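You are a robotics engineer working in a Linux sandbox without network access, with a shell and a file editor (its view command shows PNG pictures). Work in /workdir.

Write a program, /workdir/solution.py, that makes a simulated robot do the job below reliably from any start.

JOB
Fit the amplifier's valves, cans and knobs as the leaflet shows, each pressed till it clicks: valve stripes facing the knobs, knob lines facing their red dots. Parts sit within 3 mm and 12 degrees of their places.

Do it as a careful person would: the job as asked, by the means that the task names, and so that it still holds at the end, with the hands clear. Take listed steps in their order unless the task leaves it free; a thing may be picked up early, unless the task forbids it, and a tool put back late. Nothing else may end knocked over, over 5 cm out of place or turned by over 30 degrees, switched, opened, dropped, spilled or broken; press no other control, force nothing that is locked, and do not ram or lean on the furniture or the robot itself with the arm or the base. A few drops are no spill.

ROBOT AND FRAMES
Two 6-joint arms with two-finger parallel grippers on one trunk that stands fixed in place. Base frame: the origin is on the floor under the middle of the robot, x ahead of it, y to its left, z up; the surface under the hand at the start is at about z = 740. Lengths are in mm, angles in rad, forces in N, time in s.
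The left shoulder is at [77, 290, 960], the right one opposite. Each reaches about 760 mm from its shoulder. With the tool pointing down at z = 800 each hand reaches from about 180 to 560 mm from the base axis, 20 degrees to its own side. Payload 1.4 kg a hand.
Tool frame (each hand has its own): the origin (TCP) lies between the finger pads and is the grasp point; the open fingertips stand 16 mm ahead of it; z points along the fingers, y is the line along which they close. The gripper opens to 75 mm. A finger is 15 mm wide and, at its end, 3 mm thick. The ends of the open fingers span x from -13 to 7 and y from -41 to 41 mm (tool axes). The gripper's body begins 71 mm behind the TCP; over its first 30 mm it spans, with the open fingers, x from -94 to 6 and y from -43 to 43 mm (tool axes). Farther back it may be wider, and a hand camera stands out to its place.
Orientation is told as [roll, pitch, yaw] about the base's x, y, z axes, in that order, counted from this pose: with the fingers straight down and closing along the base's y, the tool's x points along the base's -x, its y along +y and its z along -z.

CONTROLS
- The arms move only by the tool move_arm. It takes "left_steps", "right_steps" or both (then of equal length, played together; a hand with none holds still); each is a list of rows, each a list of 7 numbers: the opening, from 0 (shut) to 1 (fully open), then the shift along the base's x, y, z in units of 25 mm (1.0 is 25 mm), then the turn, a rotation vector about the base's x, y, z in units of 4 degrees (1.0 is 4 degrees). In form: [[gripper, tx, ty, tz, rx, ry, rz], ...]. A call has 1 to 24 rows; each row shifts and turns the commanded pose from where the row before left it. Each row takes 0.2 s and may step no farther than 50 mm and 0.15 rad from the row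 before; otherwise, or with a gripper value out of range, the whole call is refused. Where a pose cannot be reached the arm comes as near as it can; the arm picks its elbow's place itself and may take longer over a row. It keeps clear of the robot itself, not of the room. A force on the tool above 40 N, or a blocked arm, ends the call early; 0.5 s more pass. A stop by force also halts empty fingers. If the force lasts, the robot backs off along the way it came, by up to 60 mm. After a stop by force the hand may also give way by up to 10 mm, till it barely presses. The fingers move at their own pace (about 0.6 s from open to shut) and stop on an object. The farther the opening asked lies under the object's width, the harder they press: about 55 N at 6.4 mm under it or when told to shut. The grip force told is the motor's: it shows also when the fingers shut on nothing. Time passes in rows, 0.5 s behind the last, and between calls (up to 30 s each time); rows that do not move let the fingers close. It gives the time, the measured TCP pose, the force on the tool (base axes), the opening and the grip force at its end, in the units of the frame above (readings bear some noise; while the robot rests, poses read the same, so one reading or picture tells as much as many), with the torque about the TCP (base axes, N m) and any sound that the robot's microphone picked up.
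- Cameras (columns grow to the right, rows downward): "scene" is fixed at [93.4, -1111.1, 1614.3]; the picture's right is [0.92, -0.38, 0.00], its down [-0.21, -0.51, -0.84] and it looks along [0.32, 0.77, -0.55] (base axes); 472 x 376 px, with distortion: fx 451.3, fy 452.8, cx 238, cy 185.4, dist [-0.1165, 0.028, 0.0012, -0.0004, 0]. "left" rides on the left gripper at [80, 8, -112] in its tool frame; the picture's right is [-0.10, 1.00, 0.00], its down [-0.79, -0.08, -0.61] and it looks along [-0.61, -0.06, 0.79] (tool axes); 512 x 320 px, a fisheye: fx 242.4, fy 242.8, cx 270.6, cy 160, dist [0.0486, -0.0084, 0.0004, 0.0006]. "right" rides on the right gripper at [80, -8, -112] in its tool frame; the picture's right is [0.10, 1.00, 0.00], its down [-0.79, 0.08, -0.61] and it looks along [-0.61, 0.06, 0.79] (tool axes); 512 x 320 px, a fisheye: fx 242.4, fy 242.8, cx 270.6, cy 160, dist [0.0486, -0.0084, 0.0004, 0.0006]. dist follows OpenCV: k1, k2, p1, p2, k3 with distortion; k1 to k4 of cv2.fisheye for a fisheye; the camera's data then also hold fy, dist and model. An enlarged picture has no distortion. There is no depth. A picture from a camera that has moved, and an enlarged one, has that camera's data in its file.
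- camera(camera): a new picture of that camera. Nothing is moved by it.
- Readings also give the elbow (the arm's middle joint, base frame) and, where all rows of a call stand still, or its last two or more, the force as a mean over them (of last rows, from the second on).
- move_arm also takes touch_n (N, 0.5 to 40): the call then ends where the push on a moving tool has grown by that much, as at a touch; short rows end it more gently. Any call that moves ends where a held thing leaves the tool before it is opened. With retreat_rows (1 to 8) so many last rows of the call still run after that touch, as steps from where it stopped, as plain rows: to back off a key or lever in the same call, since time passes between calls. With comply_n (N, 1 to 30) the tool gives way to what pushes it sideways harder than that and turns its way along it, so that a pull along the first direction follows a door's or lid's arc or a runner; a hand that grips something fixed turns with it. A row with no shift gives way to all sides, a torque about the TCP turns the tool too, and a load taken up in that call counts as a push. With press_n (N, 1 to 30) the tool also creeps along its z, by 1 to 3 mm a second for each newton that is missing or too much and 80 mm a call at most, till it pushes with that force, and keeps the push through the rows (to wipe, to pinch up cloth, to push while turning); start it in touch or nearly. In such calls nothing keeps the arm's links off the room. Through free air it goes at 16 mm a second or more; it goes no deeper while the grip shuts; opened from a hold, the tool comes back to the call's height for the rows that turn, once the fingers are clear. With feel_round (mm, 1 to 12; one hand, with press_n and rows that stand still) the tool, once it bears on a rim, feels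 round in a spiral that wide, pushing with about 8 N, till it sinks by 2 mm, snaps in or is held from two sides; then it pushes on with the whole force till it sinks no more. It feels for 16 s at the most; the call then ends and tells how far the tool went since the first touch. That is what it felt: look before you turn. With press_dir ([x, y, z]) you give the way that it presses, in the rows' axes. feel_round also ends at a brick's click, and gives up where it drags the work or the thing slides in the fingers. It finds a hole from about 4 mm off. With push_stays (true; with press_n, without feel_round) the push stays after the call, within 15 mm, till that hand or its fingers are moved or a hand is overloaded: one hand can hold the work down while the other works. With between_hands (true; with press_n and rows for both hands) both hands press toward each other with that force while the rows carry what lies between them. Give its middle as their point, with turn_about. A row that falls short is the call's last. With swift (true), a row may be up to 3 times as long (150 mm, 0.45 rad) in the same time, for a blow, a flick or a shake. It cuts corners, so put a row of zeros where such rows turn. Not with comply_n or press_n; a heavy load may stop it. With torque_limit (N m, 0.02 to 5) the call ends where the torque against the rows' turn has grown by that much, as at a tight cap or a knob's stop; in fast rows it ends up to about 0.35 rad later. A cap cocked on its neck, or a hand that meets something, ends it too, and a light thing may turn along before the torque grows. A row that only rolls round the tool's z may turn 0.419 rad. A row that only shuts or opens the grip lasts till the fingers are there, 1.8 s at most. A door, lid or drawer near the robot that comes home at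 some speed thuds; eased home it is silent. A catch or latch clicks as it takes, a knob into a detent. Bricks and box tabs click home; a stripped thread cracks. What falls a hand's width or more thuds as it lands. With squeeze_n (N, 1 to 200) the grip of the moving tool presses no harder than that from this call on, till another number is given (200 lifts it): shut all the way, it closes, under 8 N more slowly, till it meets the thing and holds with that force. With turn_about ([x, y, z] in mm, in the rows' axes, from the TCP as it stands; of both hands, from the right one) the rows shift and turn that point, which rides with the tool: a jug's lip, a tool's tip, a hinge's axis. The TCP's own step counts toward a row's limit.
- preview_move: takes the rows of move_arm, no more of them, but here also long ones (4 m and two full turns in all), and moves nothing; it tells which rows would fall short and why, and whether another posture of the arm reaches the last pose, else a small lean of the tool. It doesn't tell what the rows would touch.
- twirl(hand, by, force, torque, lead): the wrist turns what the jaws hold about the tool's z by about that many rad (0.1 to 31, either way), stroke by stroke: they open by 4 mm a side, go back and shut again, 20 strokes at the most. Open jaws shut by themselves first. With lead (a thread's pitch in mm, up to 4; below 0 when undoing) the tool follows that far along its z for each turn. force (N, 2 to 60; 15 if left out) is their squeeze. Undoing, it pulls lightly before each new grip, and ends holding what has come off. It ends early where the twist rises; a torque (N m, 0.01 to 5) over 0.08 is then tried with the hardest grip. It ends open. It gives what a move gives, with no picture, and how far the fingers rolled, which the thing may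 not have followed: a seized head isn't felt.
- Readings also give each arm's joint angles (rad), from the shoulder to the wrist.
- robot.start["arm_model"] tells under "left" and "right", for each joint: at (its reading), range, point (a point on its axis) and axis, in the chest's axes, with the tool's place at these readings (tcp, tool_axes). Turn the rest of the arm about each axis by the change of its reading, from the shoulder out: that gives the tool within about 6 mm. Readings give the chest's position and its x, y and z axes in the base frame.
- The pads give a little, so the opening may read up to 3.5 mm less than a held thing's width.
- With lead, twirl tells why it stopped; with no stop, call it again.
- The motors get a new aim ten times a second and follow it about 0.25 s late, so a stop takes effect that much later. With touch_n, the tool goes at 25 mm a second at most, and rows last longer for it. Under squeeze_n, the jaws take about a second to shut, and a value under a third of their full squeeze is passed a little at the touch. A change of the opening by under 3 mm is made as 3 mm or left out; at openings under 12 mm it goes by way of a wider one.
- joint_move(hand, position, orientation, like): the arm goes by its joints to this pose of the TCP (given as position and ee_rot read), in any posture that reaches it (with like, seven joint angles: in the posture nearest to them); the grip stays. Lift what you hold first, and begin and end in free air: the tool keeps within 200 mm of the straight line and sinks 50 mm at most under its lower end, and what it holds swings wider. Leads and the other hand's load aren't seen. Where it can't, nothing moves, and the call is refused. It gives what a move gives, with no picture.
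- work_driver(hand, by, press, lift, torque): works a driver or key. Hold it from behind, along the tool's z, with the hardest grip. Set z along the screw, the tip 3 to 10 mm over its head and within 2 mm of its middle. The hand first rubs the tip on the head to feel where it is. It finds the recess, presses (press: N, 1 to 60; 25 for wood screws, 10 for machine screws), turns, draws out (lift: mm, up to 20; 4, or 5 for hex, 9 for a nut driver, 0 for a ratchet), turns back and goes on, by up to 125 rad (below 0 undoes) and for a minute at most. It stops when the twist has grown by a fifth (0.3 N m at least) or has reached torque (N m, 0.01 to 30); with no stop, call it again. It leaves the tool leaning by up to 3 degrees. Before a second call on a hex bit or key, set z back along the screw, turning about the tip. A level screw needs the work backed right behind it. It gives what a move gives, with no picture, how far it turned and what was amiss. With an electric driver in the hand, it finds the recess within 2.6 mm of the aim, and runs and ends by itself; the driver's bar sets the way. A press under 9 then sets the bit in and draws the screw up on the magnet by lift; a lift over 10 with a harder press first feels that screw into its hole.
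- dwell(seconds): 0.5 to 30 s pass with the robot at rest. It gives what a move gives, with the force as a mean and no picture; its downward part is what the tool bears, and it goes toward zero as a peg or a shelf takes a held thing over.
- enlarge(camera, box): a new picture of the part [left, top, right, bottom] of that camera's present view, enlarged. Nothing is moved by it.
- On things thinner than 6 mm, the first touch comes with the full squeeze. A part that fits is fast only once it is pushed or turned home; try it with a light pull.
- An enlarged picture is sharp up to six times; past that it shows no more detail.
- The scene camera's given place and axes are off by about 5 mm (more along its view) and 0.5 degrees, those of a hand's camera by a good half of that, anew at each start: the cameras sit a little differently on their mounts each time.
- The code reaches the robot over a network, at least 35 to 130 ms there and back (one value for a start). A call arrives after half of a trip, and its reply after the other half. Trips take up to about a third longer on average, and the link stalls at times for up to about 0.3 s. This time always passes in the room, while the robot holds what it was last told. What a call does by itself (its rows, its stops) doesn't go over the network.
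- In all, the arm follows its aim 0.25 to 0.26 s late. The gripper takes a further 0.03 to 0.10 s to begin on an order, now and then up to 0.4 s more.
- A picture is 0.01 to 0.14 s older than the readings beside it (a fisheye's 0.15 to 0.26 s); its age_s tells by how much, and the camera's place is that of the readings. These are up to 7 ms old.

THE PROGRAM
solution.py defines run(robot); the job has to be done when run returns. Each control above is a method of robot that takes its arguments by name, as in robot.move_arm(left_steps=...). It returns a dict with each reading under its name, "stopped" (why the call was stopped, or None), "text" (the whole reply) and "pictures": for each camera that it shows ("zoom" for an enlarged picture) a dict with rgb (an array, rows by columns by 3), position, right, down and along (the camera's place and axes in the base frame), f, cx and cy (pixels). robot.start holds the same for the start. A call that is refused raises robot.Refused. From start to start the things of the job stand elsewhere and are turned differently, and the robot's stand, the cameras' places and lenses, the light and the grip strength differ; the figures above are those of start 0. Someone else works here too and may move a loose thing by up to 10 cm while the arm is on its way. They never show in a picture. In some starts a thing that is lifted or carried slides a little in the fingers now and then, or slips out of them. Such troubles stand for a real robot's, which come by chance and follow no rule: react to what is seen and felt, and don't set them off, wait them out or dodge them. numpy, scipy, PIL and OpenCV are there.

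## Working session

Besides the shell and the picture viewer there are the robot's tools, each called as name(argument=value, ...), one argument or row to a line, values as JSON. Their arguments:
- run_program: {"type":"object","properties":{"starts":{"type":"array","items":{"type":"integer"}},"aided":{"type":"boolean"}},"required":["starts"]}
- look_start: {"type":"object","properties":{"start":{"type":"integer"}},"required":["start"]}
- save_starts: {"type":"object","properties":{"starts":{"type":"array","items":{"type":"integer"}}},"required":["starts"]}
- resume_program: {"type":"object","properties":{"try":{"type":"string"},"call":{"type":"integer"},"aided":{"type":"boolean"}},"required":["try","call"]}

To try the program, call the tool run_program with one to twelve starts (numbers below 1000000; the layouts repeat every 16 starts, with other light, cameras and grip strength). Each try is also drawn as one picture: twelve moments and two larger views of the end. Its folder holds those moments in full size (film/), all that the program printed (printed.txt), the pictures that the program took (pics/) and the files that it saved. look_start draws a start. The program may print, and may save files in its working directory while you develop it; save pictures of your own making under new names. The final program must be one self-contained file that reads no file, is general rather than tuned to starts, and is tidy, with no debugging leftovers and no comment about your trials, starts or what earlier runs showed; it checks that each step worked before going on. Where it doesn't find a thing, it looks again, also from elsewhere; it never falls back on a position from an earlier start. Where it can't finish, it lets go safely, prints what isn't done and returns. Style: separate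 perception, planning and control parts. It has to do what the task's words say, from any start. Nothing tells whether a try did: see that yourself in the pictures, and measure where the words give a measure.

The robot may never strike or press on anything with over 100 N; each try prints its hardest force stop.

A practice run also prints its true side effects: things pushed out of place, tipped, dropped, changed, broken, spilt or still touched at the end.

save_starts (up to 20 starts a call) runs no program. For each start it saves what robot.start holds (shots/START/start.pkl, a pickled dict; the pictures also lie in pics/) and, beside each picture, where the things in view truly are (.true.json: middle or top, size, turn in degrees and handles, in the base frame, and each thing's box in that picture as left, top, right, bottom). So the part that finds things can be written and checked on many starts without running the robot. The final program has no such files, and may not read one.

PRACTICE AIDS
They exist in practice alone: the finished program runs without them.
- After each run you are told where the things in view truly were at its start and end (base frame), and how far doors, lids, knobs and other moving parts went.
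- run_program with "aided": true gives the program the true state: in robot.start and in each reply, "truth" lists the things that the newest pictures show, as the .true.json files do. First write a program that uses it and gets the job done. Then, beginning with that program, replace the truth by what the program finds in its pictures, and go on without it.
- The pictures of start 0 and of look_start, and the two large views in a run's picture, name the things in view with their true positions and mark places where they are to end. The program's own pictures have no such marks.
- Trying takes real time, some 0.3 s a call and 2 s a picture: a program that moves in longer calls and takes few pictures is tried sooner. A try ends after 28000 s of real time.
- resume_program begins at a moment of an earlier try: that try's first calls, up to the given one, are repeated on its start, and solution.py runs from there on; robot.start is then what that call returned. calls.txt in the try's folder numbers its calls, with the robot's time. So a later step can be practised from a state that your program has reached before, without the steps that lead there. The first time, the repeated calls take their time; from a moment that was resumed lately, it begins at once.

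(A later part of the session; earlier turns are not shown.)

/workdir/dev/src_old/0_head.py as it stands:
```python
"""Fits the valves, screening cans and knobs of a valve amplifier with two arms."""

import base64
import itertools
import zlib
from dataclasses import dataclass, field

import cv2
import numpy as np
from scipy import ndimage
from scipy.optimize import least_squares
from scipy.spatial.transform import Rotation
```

```bash
cd /workdir && tail -3 dev/net3.log && wc -l src/* dev/*.py
```

```text
24000 4409 [0.2551 0.0112 0.0069 0.0034]
24500 4498 [0.2451 0.0106 0.0067 0.003 ]
25000 4585 [0.2376 0.0099 0.0069 0.0029]
    16 src/0_head.py
   164 src/a_geometry.py
   149 src/b_things.py
   278 src/c_amplifier.py
   396 src/d_parts.py
   105 src/d_scene.py
   508 src/e_planning.py
   152 src/f_control.py
   489 src/g_job.py
   552 src/z_weights.py
   105 dev/base.py
     5 dev/build.py
    36 dev/collect.py
    41 dev/data.py
    30 dev/e20.py
     4 dev/ed.py
    46 dev/edges.py
    86 dev/exp.py
    16 dev/fitlib.py
    85 dev/hook.py
    36 dev/label1.py
    58 dev/label2.py
    24 dev/label3.py
    26 dev/label4.py
    18 dev/label5.py
   100 dev/legacy.py
    26 dev/lib.py
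    71 dev/meas.py
    11 dev/mont.py
   116 dev/net.py
    53 dev/oracle.py
     7 dev/pack.py
    16 dev/plot.py
    94 dev/render.py
    26 dev/rv.py
    13 dev/sheet.py
    13 dev/show1.py
    17 dev/t10.py
     7 dev/t11.py
    20 dev/t12.py
     3 dev/t13.py
     5 dev/t14.py
    18 dev/t15.py
    34 dev/t16.py
    32 dev/t17.py
    24 dev/t18.py
    22 dev/t19.py
    19 dev/t2.py
    16 dev/t20.py
     5 dev/t21.py
     6 dev/t22.py
    15 dev/t23.py
    24 dev/t24.py
     6 dev/t25.py
    12 dev/t26.py
     7 dev/t27.py
    24 dev/t28.py
    15 dev/t29.py
    14 dev/t3.py
    11 dev/t30.py
    20 dev/t31.py
    68 dev/t4.py
    18 dev/t40.py
    31 dev/t5.py
    38 dev/t6.py
    12 dev/t7.py
     5 dev/t8.py
     9 dev/t9.py
    25 dev/t_kin.py
  4553 total
```

```bash
cd /workdir && cat src/0_head.py src/a_geometry.py src/b_things.py
```

```text
"""Fits the valves, screening cans and knobs of a valve amplifier with two arms."""

import base64
import functools
import io
import itertools
import lzma
from dataclasses import dataclass, field

import cv2
import numpy as np
from scipy import ndimage
from scipy.optimize import least_squares
from scipy.spatial.transform import Rotation


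# ======================================================================================
# Geometry and kinematics (mm, rad, base frame; a pose is a 4 x 4 matrix)
# ======================================================================================

HANDS = ("left", "right")
SIDE = {"left": 1.0, "right": -1.0}
OTHER = {"left": "right", "right": "left"}
SHOULDERS = {hand: np.array([60, 300 * side, 960]) for hand, side in SIDE.items()}
UP = np.array([0.0, 0.0, 1.0])
TOOL_DOWN = np.diag([-1.0, 1.0, -1.0])
FULL_OPENING = 75.0
PAD = np.array([1.0, 0.0, 6.0])  # the point of the tool frame midway between the pads' middles
JOINT_LOW = np.array([-2.583, -1.536, 0.035, -1.536, 0.035, -2.059])
JOINT_HIGH = np.array([3.019, 2.059, 3.054, 1.536, 3.107, 2.059])
JOINT_STIFFNESS = np.array([80.0, 80.0, 80.0, 10.0, 10.0, 10.0])  # N m / rad
DEG = np.pi / 180


def turn(axis, angle):
    """Rotation matrices about the coordinate axis 0, 1 or 2."""
    angle = np.asarray(angle, float)
    i, j = (axis + 1) % 3, (axis + 2) % 3
    R = np.zeros(angle.shape + (3, 3))
    R[..., axis, axis] = 1
    R[..., i, i] = R[..., j, j] = np.cos(angle)
    R[..., j, i] = np.sin(angle)
    R[..., i, j] = -R[..., j, i]
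    return R


def rotation(vector):
    return cv2.Rodrigues(np.asarray(vector, float))[0]


def rotation_vector(R):
    return Rotation.from_matrix(R).as_rotvec()


def pose(R=np.eye(3), p=(0.0, 0.0, 0.0)):
    R, p = np.asarray(R, float), np.asarray(p, float)
    T = np.zeros(np.broadcast_shapes(R.shape[:-2], p.shape[:-1]) + (4, 4))
    T[..., :3, :3], T[..., :3, 3], T[..., 3, 3] = R, p, 1
    return T


def inverse(T):
    R = np.swapaxes(T[..., :3, :3], -1, -2)
    return pose(R, -(R @ T[..., :3, 3:])[..., 0])


def apply(T, points):
    """Points moved by a pose, or by each of several poses."""
    points = np.asarray(points, float)
    if points.ndim == 1:
        return T[..., :3, :3] @ points + T[..., :3, 3]
    return points @ np.swapaxes(T[..., :3, :3], -1, -2) + T[..., None, :3, 3]


def shifted(T, by):
    return pose(T[..., :3, :3], T[..., :3, 3] + by)


def nudged(T, x):
    """T shifted by x[:3] and turned by x[3:] along its own axes."""
    return T @ pose(rotation(x[3:6]), x[:3])


def difference(A, B):
    """The nudge that takes A to B."""
    D = inverse(A) @ B
    return np.concatenate([D[..., :3, 3], rotation_vector(D[..., :3, :3])], -1)


def distance(A, B):
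    """Shift and turn between two poses."""
    d = difference(A, B)
    return np.linalg.norm(d[..., :3], axis=-1), np.linalg.norm(d[..., 3:], axis=-1)


def straight(A, B, step, step_turn=0.1):
    """Evenly spaced poses after A up to B."""
    far, angle = distance(A, B)
    count = max(1, int(np.ceil(max(far / step, angle / step_turn))))
    d = difference(A, B)
    return np.array([nudged(A, d * k / count) for k in range(1, count + 1)])


def unit(v):
    return v / np.maximum(np.linalg.norm(v, axis=-1, keepdims=True), 1e-9)


def wrapped(angle):
    return (angle + np.pi) % (2 * np.pi) - np.pi


def along_axis(axis, origin, toward=(1.0, 0.01, 0.02)):
    """A pose with its z along axis and its x as near to `toward` as can be."""
    z = unit(np.asarray(axis, float))
    y = unit(np.cross(z, toward))
    return pose(np.stack([np.cross(y, z), y, z], -1), origin)


def arm_chain(hand, q):
    """Tool pose, joint origins and joint axes at the joint angles q (..., 6)."""
    s = SIDE[hand]
    q = np.asarray(q, float)
    turret = turn(2, -s * q[..., 0])
    upper = turret @ turn(1, q[..., 1])
    fore = upper @ turn(1, q[..., 2] - np.pi / 2)
    wrist = fore @ turn(1, q[..., 3])
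    neck = wrist @ turn(2, s * (q[..., 4] - np.pi / 2))
    flange = neck @ turn(0, -s * q[..., 5])
    points = [np.broadcast_to(SHOULDERS[hand], q.shape[:-1] + (3,))]
    for R, link in ((turret, (20, 0, 0)), (upper, (0, 0, 264)), (fore, (245, 0, 60)),
                    (wrist, (74, 0, 0)), (neck, (0, 0, 0))):
        points.append(points[-1] + R @ np.array(link, float))
    pitch = turret[..., 1]
    axes = [-s * turret[..., 2], pitch, pitch, pitch, s * wrist[..., 2], -s * neck[..., 0]]
    tool = pose(flange @ turn(1, np.pi / 2), points[-1] + flange @ np.array([166.3, 0, -44]))
    return tool, np.stack(points, -2), np.stack(axes, -2)


def forward(hand, q):
    return arm_chain(hand, q)[0]


def backward(hand, T):
    """Joint angles for tool poses, and how far they keep from the arm's limits."""
    s = SIDE[hand]
    R = T[..., :3, :3]
    wrist = T[..., :3, 3] - R @ np.array([44, 0, 166.3]) - SHOULDERS[hand]
    heading = np.arctan2(wrist[..., 1], wrist[..., 0])
    R = turn(2, -heading) @ R
    pitch = wrapped(np.arctan2(-R[..., 2, 2], R[..., 0, 2]) - np.pi / 2) + np.pi / 2
    swing = np.arcsin(np.clip(R[..., 1, 2], -1, 1))
    top = np.sin(pitch)[..., None] * R[..., 0, :] + np.cos(pitch)[..., None] * R[..., 2, :]
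    roll = np.arctan2(top[..., 1], -top[..., 0])
    out = np.hypot(wrist[..., 0], wrist[..., 1]) - 20 - 74 * np.cos(pitch)
    high = wrist[..., 2] + 74 * np.sin(pitch)
    reach, upper, fore = np.hypot(out, high), 264.0, np.hypot(245, 60)
    lead = np.arccos(np.clip((upper**2 + reach**2 - fore**2) / (2 * upper * reach), -1, 1))
    bend = np.arccos(np.clip((reach**2 - upper**2 - fore**2) / (2 * upper * fore), -1, 1))
    shoulder = np.arctan2(out, high) - lead
    elbow = bend + np.arctan2(60, 245)
    q = np.stack([-s * heading, shoulder, elbow, pitch - shoulder - elbow + np.pi / 2,
                  np.pi / 2 + s * swing, -s * roll], -1)
    margin = np.minimum(np.minimum(q - JOINT_LOW, JOINT_HIGH - q).min(-1), (bend - 0.2) / 2)
    return q, margin


def sag(hand, q):
    """How far each joint bends under the arm's own weight."""
    tool, points, axes = arm_chain(hand, q)
    lever = apply(tool, (-42, 0, -150))[..., None, :] - points
    return np.sum(np.cross(lever, -UP) * axes, -1) * np.array([0, 1.3, 0, 7.1, 26, 10]) * DEG / 1000


def camera_mount(hand):
    """The nominal pose of a hand's camera in its tool frame."""
    along = unit(np.array([-80, -8 * SIDE[hand], 103.5]))
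    right = unit(np.cross(along, UP))
    return pose(np.stack([right, np.cross(along, right), along], 1), (79.8, 7.5 * SIDE[hand], -111.6))


# ======================================================================================
# The things of the job
# ======================================================================================

TABLE_Z = 740.0
BOARD_Z = 758.0
PLATE_Z = 795.0
SOCKETS = ((0, 62), (-108, -4), (108, -4), (-40, -6), (40, -6))
DIALS = ((0, -68, 21), (-82, -70, 16.5), (82, -70, 16.5))


# What the segmenter tells apart: ten exclusive classes, then three features.
_, BOARD, LEAFLET, BROWN_BASE, BLACK_BASE, RED_BASE, GLASS, METAL, BLACK_KNOB, RED_KNOB, TOP, BOTTOM, MARK = range(13)


@dataclass(eq=False)
class Kind:
    """A turned part. Its z is its axis, with z = 0 at the face that sits on the plate,
    and its x points to its stripe or line."""
    name: str
    label: int          # the class of its first piece; a second one is glass
    pieces: tuple       # the profile of each convex piece, as rows of radius and height
    drums: tuple        # (radius, from height, to height) of cylinders that enclose it
    grips: tuple        # heights at which the fingers may hold it
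    places: tuple       # where it belongs on the plate
    facing: float       # where its x must point on the plate, or None
    rim: float          # its height above the seat when it stands on what it should go on
    hover: float        # from this height it is clear of all that it goes on

    @property
    def top(self):
        return self.drums[-1][2]

    @property
    def middle(self):
        return np.array([0, 0, self.top / 2])

    @property
    def width(self):
        return 2 * max(radius for radius, _, _ in self.drums)

    @property
    def is_valve(self):
        return len(self.pieces) > 1

    def width_at(self, height):
        radii, heights = np.vstack(self.pieces).T
        return 2 * np.max([np.interp(height + d, heights, radii) for d in (-5, 0, 5)], 0)


def valve(name, label, base, bulb, grips, places, hover):
    bulb = np.array(bulb, float)
    return Kind(name, label, (np.array([(15, 0), (15, base)], float), bulb),
                ((10, -14, 0), (15.3, 0, base), (bulb[:, 0].max(), base, bulb[-1, 1])),
                grips, places, -np.pi / 2, 14, hover)


def knob(name, label, radius, places):
    profile = np.array([(radius, 0), (radius, 17), (radius - 1, 18)], float)
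    return Kind(name, label, (profile,), ((radius, 0, 18),), (5, 9, 13), places, np.pi / 2, 12, 17)


RECTIFIER = valve("rectifier valve", BROWN_BASE, 20,
                  [(13.5, 20), (19.5, 42), (19.5, 52), (14.3, 75), (10, 81), (5, 83.4), (0, 84)], (10, 47), SOCKETS[:1], 16)
POWER = valve("power valve", BLACK_BASE, 20,
              [(14.7, 23), (14.7, 72), (12.7, 79), (7.4, 84.1), (0, 86)], (10, 34, 62), SOCKETS[1:3], 16)
DRIVER = valve("driver valve", RED_BASE, 18,
               [(13.5, 21), (13.5, 48), (11.7, 54), (6.8, 58.4), (0, 60)], (9, 29, 41), SOCKETS[3:], 26)
CAN = Kind("screening can", METAL, (np.array([(22, 0), (22, 66), (20, 69)], float),), ((22, 0, 69),),
           (12, 34, 55), SOCKETS[3:], None, 10, 63)
VOLUME = knob("volume knob", BLACK_KNOB, 17, (DIALS[0][:2],))
TONE = knob("tone knob", RED_KNOB, 12.5, (DIALS[1][:2], DIALS[2][:2]))
KINDS = (RECTIFIER, POWER, DRIVER, CAN, VOLUME, TONE)


@dataclass(eq=False)
class Part:
    kind: Kind
    pose: np.ndarray
    odds: np.ndarray = field(default_factory=lambda: np.full(360, 1 / 360))  # of its mark, by degree from its x

    @property
    def middle(self):
        return apply(self.pose, self.kind.middle)

    @property
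    def lying(self):
        return abs(self.pose[2, 2]) < 0.9

    def oriented(self, within=10):
        """Whether its mark, if it has one, is known to be within so many degrees of its x."""
        return self.kind.facing is None or self.odds[np.arange(-within, within + 1)].sum() > 0.9

    def may_have_rolled(self, degrees):
        self.odds = ndimage.gaussian_filter1d(self.odds, degrees, mode="wrap")


@dataclass(eq=False)
class Solid:
    """A box, or a cylinder about its z, given by its middle and its half sizes."""
    pose: np.ndarray
    half: tuple
    round: bool = False

    def distance(self, points):
        x, y, z = np.abs(np.tensordot(self.pose[:3, :3].T, points - self.pose[:3, 3], (1, -1)))
        gaps = [np.hypot(x, y) - self.half[0]] if self.round else [x - self.half[0], y - self.half[1]]
        gaps.append(z - self.half[2])
        return np.sqrt(sum(np.maximum(gap, 0)**2 for gap in gaps)) + np.minimum(np.max(gaps, 0), 0)


def box(T, low, high):
    low, high = np.array(low, float), np.array(high, float)
    return Solid(T @ pose(p=(low + high) / 2), (high - low) / 2)


def drum(T, radius, low, high):
    return Solid(T @ pose(p=(0, 0, (low + high) / 2)), (radius, radius, (high - low) / 2), True)


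def part_solids(kind, T):
    return [drum(T, *size) for size in kind.drums]


def amplifier_solids(T):
    solids = [box(T, (-152, -101, -55), (152, 101, 0))]
    solids += [box(T, (x - 39, 37, 0), (x + 39, 97, 58)) for x in (-92.5, 92.5)]
    solids += [drum(T @ pose(p=(x, y, 0)), 19, 0, 10) for x, y in DRIVER.places]
    return solids + [drum(T @ pose(p=(x, y, 0)), 4, 0, 15) for x, y, _ in DIALS]


def board_solid(T):
    return box(T, (-65, -100, -18), (65, 100, 0))


def leaflet_sheet(T):
    """The pose of the middle of the leaflet's leaning sheet, from that of its foot."""
    return T @ pose(turn(0, -np.arctan2(134, 265)), (0, -29.5, 132.5))


def leaflet_solid(T):
    return box(leaflet_sheet(T), (-211, -1, -149), (211, 14, 150))


def seat(kind, place, amplifier):
    """The pose of a part that is home."""
    return amplifier @ pose(turn(2, kind.facing or 0.0), (*place, 0))
```

```bash
cd /workdir && cat src/g_job.py
```

```text
class Rig:
    """Moves the arms through the scene and looks at it. At most one part is held at a time."""

    def __init__(self, robot):
        self.scene = Scene()
        self.calibration = self.scene.calibration
        self.arms = Arms(robot, self.calibration)
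        self.rng = np.random.default_rng(0)
        self.holder = self.part = self.grasp = None

    def hold(self, hand, part, grasp):
        self.holder, self.part, self.grasp = hand, part, grasp

    def held(self):
        """The held part, at the pose that the readings give."""
        self.part.pose = self.arms.tool(self.holder) @ inverse(self.grasp)
        return self.part

    def carried(self, hand):
        balls = hand_balls(hand, self.arms.width(hand))
        return np.vstack([balls, part_balls(self.part.kind, inverse(self.grasp))]) if hand == self.holder else balls

    def arm(self, hand, tools=()):
        """Balls that cover an arm where it is and at the tool poses."""
        q = [self.arms.joints(hand)] + [self.calibration.joints(hand, T)[0] for T in tools]
        centres, radii = arm_balls(self.calibration, hand, np.array(q), self.carried(hand))
        return centres.reshape(-1, 3), np.tile(radii, len(q))

    def body(self, hand):
        """Balls that cover an arm without what it holds."""
        return arm_balls(self.calibration, hand, self.arms.joints(hand), hand_balls(hand, self.arms.width(hand)))

    def room(self, hand, other_tools=()):
        return Room(self.calibration, hand, self.scene.obstacles(), self.arm(OTHER[hand], other_tools))

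    def rooms_alone(self, without=None):
        """Each arm's room with the other arm out of the way."""
        return {hand: Room(self.calibration, hand, self.scene.obstacles(without)) for hand in HANDS}

    def go(self, hand, q):
        path = plan_trip(self.room(hand), self.arms.joints(hand), q, self.carried(hand), self.rng)
        if not path and OTHER[hand] != self.holder and self.park(OTHER[hand]):
            path = plan_trip(self.room(hand), self.arms.joints(hand), q, self.carried(hand), self.rng)
        if not path:
            raise Trouble(f"the {hand} arm finds no clear way")
        self.arms.follow(hand, path, rest=2)

    def go_to(self, hand, tool):
        q, margin = self.calibration.joints(hand, tool)
        if margin < 0.01:
            raise Trouble(f"the {hand} arm cannot reach its goal")
        self.go(hand, q)

    def park(self, hand):
        """Takes an arm out of the way; tells whether it had to move."""
        q = self.calibration.joints(hand, pose(turn(2, 0.5 * SIDE[hand]) @ TOOL_DOWN, (250, 400 * SIDE[hand], 960)))[0]
        if joint_travel(q, self.arms.joints(hand)) < 30:
            return False
        path = plan_trip(self.room(hand), self.arms.joints(hand), q, self.carried(hand), self.rng)
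        if not path:
            raise Trouble(f"the {hand} arm finds no way to its resting place")
        self.arms.follow(hand, path)
        return True

    def make_way(self, hand, tools):
        """Parks the other arm if it is near where this one is going."""
        centres, radii = self.arm(hand, tools)
        count = len(radii) // (len(tools) + 1)
        if ball_gap(centres[count:], radii[count:], *self.arm(OTHER[hand])) < 60:
            self.park(OTHER[hand])

    def escape(self, hand):
        """Draws a hand out from among things."""
        room, carried = self.room(hand), self.carried(hand)
        for _ in range(2):
            if room.clearance(self.arms.joints(hand)[None], carried)[0] < 10:
                tool = plan_escape(room, self.arms.tool(hand), carried)
                if tool is not None:
                    self.arms.slide(hand, tool, 8)

    def look(self, hand, target, radius, search=False):
        view = self.arms.look(hand, target, radius)
        view.balls = tuple(np.concatenate([own[:SEEN_BALLS], other]) for own, other in zip(self.body(hand), self.body(OTHER[hand])))
        view.labels = self.scene.segmenter(view.rgb, view.scale(target))
        view.on_plate = self.scene.fix_on_plate(view, search)
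        return view

    def move_to_view(self, hand, target, distances, earlier, worth=None, other_tools=(), flattest=25):
        """Takes a camera to a new view of the target; tells whether there was one."""
        solids, balls = self.scene.solids(), self.body(OTHER[hand])
        worth = worth or (lambda eyes: 4 * clear_share(eyes, target + 80 * CIRCLE[::30] + 20 * UP, solids, balls))
        q = plan_view(self.room(hand, other_tools), self.arms.joints(hand), self.carried(hand),
                      target, distances, earlier, worth, self.rng, flattest)
        if q is None:
            return False
        try:
            self.go(hand, q)
        except Trouble as trouble:
            print(f"Leaving out a view: {trouble}.")
            self.escape(hand)
            return False
        return True

    def move_to_part(self, hand, part, earlier, other_tools=(), mark=2.0, flattest=15):
        """Takes a camera to a new view of a part."""
        solids, balls = self.scene.solids(part), self.body(OTHER[hand])
        if len(other_tools):
            q = self.calibration.joints(OTHER[hand], other_tools[0])[0]
            balls = arm_balls(self.calibration, OTHER[hand], q, hand_balls(OTHER[hand], self.arms.width(OTHER[hand])))
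        return self.move_to_view(hand, part.middle, (150, 330), earlier,
                                 lambda eyes: sight_worth(part, eyes, solids, balls, mark), other_tools, flattest)

    def find_amplifier(self, hand, count):
        """Views of the amplifier's plate, which also calibrate the arm."""
        views, placed = [], 0
        self.park(OTHER[hand])
        for attempt in range(count + 8):
            if placed or (self.calibration.places and attempt == 0):
                target, radius, distances = self.calibration.amplifier[:3, 3], 150, (200, 300)
            else:
                target, radius, distances = np.array([470, 0, PLATE_Z]) + 100 * CIRCLE[attempt * 137 % 360] * (attempt > 1), 210, (260, 330)
            if self.move_to_view(hand, target, distances, views, flattest=40 if placed else 55):
                views.append(self.look(hand, target, radius, search=True))
                placed += views[-1].on_plate
            if placed == count:
                return views
        raise Trouble("the amplifier is not to be seen")

    def scan(self, hand, views):
        """Adds views until all of a hand's side of the table has been seen."""
        mine = []
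        for _ in range(12):
            target, seen = self.scene.least_seen(views, SIDE[hand])
            if seen > 2.2:
                break
            if self.move_to_view(hand, target, (260, 400), mine[-3:], flattest=35):
                mine.append(self.look(hand, target, 210))
                views.append(mine[-1])
        for side in (-1, 1) * (self.scene.leaflet is None):
            target = np.array([780, 130 * side + 60 * SIDE[hand], 860])
            if self.move_to_view(hand, target, (380, 520), [], flattest=15):
                views.append(self.look(hand, target, 330))

    def survey(self):
        """Looks over the whole table."""
        views = []
        for hand in HANDS:
            views += self.find_amplifier(hand, 2 if self.scene.explored else 6)
            self.scan(hand, views)
        for view in views:
            if not view.on_plate:
                view.move_to(self.calibration.camera(view))
            view.slack = 1.5
        self.scene.map(views)


class Fitter(Rig):
    """The skills of the job, each of which checks that it worked."""

    def __init__(self, robot):
        super().__init__(robot)
        self.shunned = []   # tool poses of picks that came to nothing

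    def examine(self, part, hand):
        """Looks closely at a loose part and at what is round it."""
        views, middle = [], part.middle
        self.make_way(hand, [pose(TOOL_DOWN, middle * [0.7, 1, 1] + 120 * UP)])
        for _ in range(3):
            if self.move_to_part(hand, part, views):
                views.append(self.look(hand, middle, 105))
        self.scene.revise_near(views, middle)
        if part not in self.scene.loose:
            raise Trouble(f"a {part.kind.name} is not where it was")
        return views

    def choose(self, kind):
        """The part of a kind to fit next, its place, and the hand that should pick it."""
        if not self.scene.loose_parts(kind):
            self.survey()
        parts, places = self.scene.loose_parts(kind)[:3], self.scene.open_places(kind)
        if not parts:
            raise Trouble(f"no {kind.name} is to be seen")
        picks = {}
        for part, place in itertools.product(parts, places):
            rooms = self.rooms_alone(part)
            values = grasp_values(rooms, kind, self.scene.home(kind, place))
            picks[part, place] = min((plan_pick(rooms[hand], part, values[hand], self.shunned) for hand in HANDS),
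                                     key=lambda pick: pick.cost)

        def total(choice):
            rest = [pick.cost for (part, place), pick in picks.items() if part is not choice[0] and place != choice[1]]
            return 1.01 * min(picks[choice].cost, 50) + min(rest + [40])

        part, place = min(picks, key=total)
        return part, place, picks[part, place].hand or HANDS[int(part.middle[1] < 0)]

    def pick_up(self, part, place, hand):
        views, kind = self.examine(part, hand), part.kind
        rooms = self.rooms_alone(part)
        values = grasp_values(rooms, kind, self.scene.home(kind, place))
        pick = plan_pick(rooms[hand], part, values[hand], self.shunned)
        if pick.hand is None:
            raise Trouble(f"the {hand} hand cannot get at a {kind.name}")
        self.make_way(hand, pick.way)
        self.arms.set_opening(hand, pick.opening)
        self.go_to(hand, pick.way[0])
        way = self.sight_in(hand, part, views, pick.way)
        self.shunned.append(way[-1])
        for tool in [backed_off(way[1], 22), backed_off(way[1], 8), *way[1:]]:
            self.arms.reach(hand, tool, 6, 1.5, 3)
        if np.linalg.norm(self.arms.miss(hand, way[-1])) > 4:
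            raise Trouble(f"the {hand} hand is held up on its way to a {kind.name}")
        self.scene.loose.remove(part)
        part.may_have_rolled(10 if part.lying else 2)
        self.grip(hand, part, pick.grasp)
        self.arms.slide(hand, shifted(self.arms.tool(hand), 30 * UP), 8)
        self.check_grip()
        self.shunned.pop()

    def sight_in(self, hand, part, views, way):
        """The way to a part, corrected by a last look from where it begins."""
        view = self.look(hand, part.middle, 0.5 * part.kind.top + 35)
        solids = self.scene.solids(part)
        for earlier in views:
            earlier.slack = max(earlier.slack, 1.2)
        view.slack = 0.2
        T = fit_outlines(outlines_of(part.kind), part.pose, views + [view], solids, near_pose(part.kind, part.pose, 3, 0.03))[0]
        score, sight = agreement(part.kind, T[None], [view], solids)
        pad = apply(way[-1], PAD)
        shift = apply(T @ inverse(part.pose), pad) - pad
        if sight[0] > 0.25 and score[0] < 0.5 or np.linalg.norm(shift) > 5:
            raise Trouble(f"a {part.kind.name} has moved")
        part.pose = shifted(part.pose, shift)
        return shifted(way, shift)

    def grip(self, hand, part, grasp):
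        self.arms.shut(hand)
        self.hold(hand, part, grasp)
        self.check_grip()

    def gripping(self, hand, kind):
        return 0.6 * kind.width_at(kind.top - 6) < self.arms.width(hand) < kind.width + 4

    def check_grip(self):
        if not self.gripping(self.holder, self.part.kind):
            raise Trouble(f"the {self.holder} hand has no proper hold of a {self.part.kind.name}")

    def look_at_held(self, hand):
        part = self.held()
        return self.look(hand, part.middle, 0.5 * part.kind.top + 60)

    def measure_held(self, views, play):
        """Learns from views how the held part sits in the fingers."""
        part, tool, solids = self.held(), self.arms.tool(self.holder), self.scene.solids()
        T, score, sight = fit_held(part.kind, part.pose, tool, views, solids, play)
        if sight > 0.2 and score < 0.45:
            raise Trouble(f"the {part.kind.name} does not sit in the {self.holder} hand as it should")
        part.pose = T
        read_mark(part, views, solids)
        self.grasp = inverse(part.pose) @ tool

    def inspect(self):
        """Finds out how the held part sits and where its mark is."""
        hand = self.holder
        views = [self.look_at_held(hand)]
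        self.measure_held(views, 1)
        for _ in range(3):
            if self.part.oriented(16):
                break
            q = plan_showing(self.rooms_alone()[hand], self.arms.joints(hand), self.part, self.grasp, self.rng)
            if q is not None:
                self.make_way(hand, [self.calibration.tool(hand, q)])
                self.go(hand, q)
            views = [self.look_at_held(hand)]
            if self.move_to_part(OTHER[hand], self.held(), [], mark=12, flattest=-20):
                views.append(self.look_at_held(OTHER[hand]))
                views[-1].slack = 2.0
            self.measure_held(views, 2)

    def homes(self, place):
        """The poses at which the held part would be home."""
        home = self.scene.home(self.part.kind, place)
        return home @ pose(turn(2, np.arange(0, 360, 10 if self.part.kind.facing is None else 360) * DEG))

    def bring_home(self, place):
        """Fits the held part, after passing it between the hands until one can."""
        kind, rooms = self.part.kind, self.rooms_alone()
        values = grasp_values(rooms, kind, self.scene.home(kind, place))
        for _ in range(6):
            self.inspect()
            homes = self.homes(place)
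            costs = fit_costs(rooms[self.holder], kind, homes[0], inverse(homes[0]) @ homes @ self.grasp)
            direct = costs.min() if self.part.oriented(16) else np.inf
            meeting = Meeting(np.inf)
            if direct > HANDOVER_COST + 1:
                meeting = plan_meeting(rooms, kind, self.holder, self.grasp,
                                       expected_values(self.part, values[OTHER[self.holder]]), self.rng)
            if np.isfinite(direct) and direct <= meeting.cost:
                return self.fit(place, homes[np.argmin(costs)])
            if not np.isfinite(meeting.cost):
                break
            self.hand_over(meeting)
        self.put_down()
        raise Trouble(f"no hand could take the {kind.name} to its place")

    def hand_over(self, meeting):
        giver, taker, part, kind = self.holder, OTHER[self.holder], self.part, self.part.kind
        self.make_way(giver, [self.calibration.tool(giver, meeting.giver)])
        self.go(giver, meeting.giver)
        self.arms.set_opening(taker, open_width(kind))
        views = [self.look_at_held(giver)]
        if self.move_to_part(taker, self.held(), views, mark=0, flattest=-20):
            views.append(self.look_at_held(taker))
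        self.go_to(taker, backed_off(self.held().pose @ meeting.grasp, 60))
        views.append(self.look_at_held(taker))
        for view in views:
            view.slack = 3.0 if view.hand == giver else 1.0
        views[-1].slack = 0.2
        planned, solids = self.held().pose, self.scene.solids()
        T, score, _ = fit_held(kind, planned, self.arms.tool(giver), views, solids, 3)
        tool = T @ meeting.grasp
        if score < 0.5 or np.linalg.norm(apply(tool, PAD) - apply(planned @ meeting.grasp, PAD)) > 7:
            self.grasp = inverse(T) @ self.arms.tool(giver)
            raise Trouble(f"the {kind.name} has slid in the {giver} hand")
        for back in (30, 12, 0):
            self.arms.reach(taker, backed_off(tool, back), 8, 1.5, 3)
        grasp = centred(inverse(T) @ self.arms.tool(taker))
        self.arms.shut(taker)
        if not self.gripping(taker, kind):
            self.arms.set_opening(taker, open_width(kind))
            self.arms.slide(taker, backed_off(tool, 60))
            raise Trouble(f"the {taker} hand missed the {kind.name}")
        self.arms.set_opening(giver, open_width(kind))
        self.hold(taker, part, grasp)
        part.may_have_rolled(2)
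        self.arms.slide(giver, backed_off(self.arms.tool(giver), 60), 10)
        self.check_grip()

    def above(self, home, height):
        return shifted(home, height * UP) @ self.grasp

    def height(self):
        return self.held().pose[2, 3] - PLATE_Z

    def fit(self, place, home):
        """Lines the held part up over its place with both cameras, lets it in and presses it home."""
        hand, helper, kind = self.holder, OTHER[self.holder], self.part.kind
        low, high = kind.rim + 6, kind.hover + 8
        way = [self.above(home, low), self.above(home, 0), self.above(home, high), backed_off(self.above(home, 0), 45)]
        self.make_way(hand, way)
        self.go_to(hand, self.above(home, high))
        self.arms.clicked()
        watchers = [hand]
        if self.move_to_part(helper, Part(kind, shifted(home, low * UP), self.part.odds), [self.look_at_held(hand)], way):
            watchers.append(helper)
        self.align(watchers, home, 3)
        self.arms.reach(hand, self.above(home, high - 2), 6, 1.5)
        for miss in SEARCH:
            aim = nudged(home, miss)
            self.arms.slide(hand, self.above(aim, low), 6, 0.4)
            self.align(watchers, home, 1.5)
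            if self.let_in(aim):
                break
        else:
            self.arms.slide(hand, self.above(home, high), 6)
            raise Trouble(f"the {kind.name} does not go into its place")
        self.press()
        self.scene.fitted.append((kind, place))
        self.let_go(open_width(kind) - 4)

    def align(self, watchers, home, play):
        """Measures the held part against the plate."""
        views = [self.look_at_held(hand) for hand in watchers]
        if not any(view.on_plate for view in views):
            raise Trouble("the amplifier is not where it was")
        self.measure_held(views, play)
        if not np.isfinite(fit_costs(self.rooms_alone()[self.holder], self.part.kind, home, self.grasp[None])[0]):
            raise Trouble(f"the {self.part.kind.name} cannot be fitted as it is held")

    def let_in(self, home):
        """Lowers the held part gently, correcting it on the way; tells whether it went in."""
        hand, rim = self.holder, self.part.kind.rim
        tip = apply(inverse(self.grasp), -rim / 2 * UP)
        for height in (rim + 3.5, rim + 2, rim + 1.5):
            self.arms.slide(hand, self.above(home, height), 3, 0.4)
            if np.linalg.norm(self.arms.miss(hand, self.above(home, height), tip)[:2]) < 0.7:
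                break
        for height, stuck in ((rim - 7, rim - 2.5), (0, 5.5)):
            self.arms.slide(hand, self.above(home, height), 3)
            if self.height() > stuck:
                self.arms.push(hand, 6)
            if self.height() > stuck:
                self.arms.slide(hand, self.above(home, rim + 9), 5)
                return False
        return True

    def press(self):
        """Presses the held part down, harder each time, until it clicks."""
        q = self.arms.joints(self.holder)
        self.make_way(self.holder, self.calibration.tool(
            self.holder, q + np.array([[0.5], [1]]) * HARDEST_PRESS * pressing_lead(self.holder, q)))
        for force in PRESSES:
            self.arms.push(self.holder, force)
            if self.arms.clicked():
                return
        raise Trouble(f"the {self.part.kind.name} does not click")

    def let_go(self, opening):
        hand = self.holder
        self.arms.set_opening(hand, opening)
        self.hold(None, None, None)
        self.arms.slide(hand, backed_off(self.arms.tool(hand), 45), 10)

    def put_down(self):
        """Sets the held part down on a free piece of the table."""
        hand, part = self.holder, self.part
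        tool = plan_rest(self.rooms_alone()[hand], part.kind, self.grasp, self.rng)
        if tool is None:
            raise Trouble(f"there is nowhere to set the {part.kind.name} down")
        self.make_way(hand, [tool, shifted(tool, 30 * UP)])
        self.go_to(hand, shifted(tool, 30 * UP))
        self.arms.slide(hand, shifted(tool, 8 * UP), 6, 0.5)
        self.arms.slide(hand, tool, 3)
        self.scene.loose.append(Part(part.kind, self.held().pose))
        self.let_go(open_width(part.kind))

    def recover(self):
        """Gets both hands clear after trouble, keeping hold of a part if one is still held."""
        self.arms.wait()
        if self.holder and not self.gripping(self.holder, self.part.kind):
            hand, kind = self.holder, self.part.kind
            fallen = self.held().middle * [1, 1, 0] + 765 * UP
            self.scene.loose.append(Part(kind, pose(p=fallen - kind.middle)))
            self.hold(None, None, None)
            self.arms.set_opening(hand, max(open_width(kind), self.arms.width(hand) + 8))
        for hand in sorted(HANDS, key=lambda hand: hand == self.holder):
            self.escape(hand)

    def fit_next(self, kind):
        """Fits one more part of a kind, trying again after trouble."""
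        place, trouble, count = None, None, len(self.scene.fitted)
        for _ in range(ATTEMPTS):
            try:
                if trouble:
                    self.recover()
                if len(self.scene.fitted) > count:
                    return
                if not self.holder:
                    part, place, hand = self.choose(kind)
                    self.pick_up(part, place, hand)
                return self.bring_home(place)
            except Trouble as error:
                trouble = error
                print(f"Trying again: {trouble}.")
        raise trouble

    def finish(self):
        """Leaves nothing in the hands and takes them clear."""
        for _ in range(3):
            try:
                self.recover()
                if self.holder:
                    self.put_down()
                for hand in HANDS:
                    self.park(hand)
                return
            except Trouble as trouble:
                print(f"While clearing the hands: {trouble}.")


SEEN_BALLS = 70
ATTEMPTS = 8
PRESSES = (12, 18, 24, 29, 34, 38, 38)
SEARCH = np.array([(0, 0, 0), (0, 0, 0), (1.3, 0, 0), (-1.3, 0, 0), (0, 1.3, 0), (0, -1.3, 0), (0, 0, 10), (0, 0, -10)]) \
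    @ np.array([(1, 0, 0, 0, 0, 0), (0, 1, 0, 0, 0, 0), (0, 0, 0, 0, 0, DEG)])


def run(robot):
    fitter = Fitter(robot)
    try:
        fitter.survey()
        for kind in KINDS:
            for _ in kind.places:
                fitter.fit_next(kind)
    except Trouble as trouble:
        print(f"Stopping: {trouble}.")
    fitter.finish()
    missing = [kind.name for kind in KINDS for _ in fitter.scene.open_places(kind)]
    print("Not fitted: " + ", ".join(missing) + "." if missing else "All parts are fitted and have clicked home.")
```

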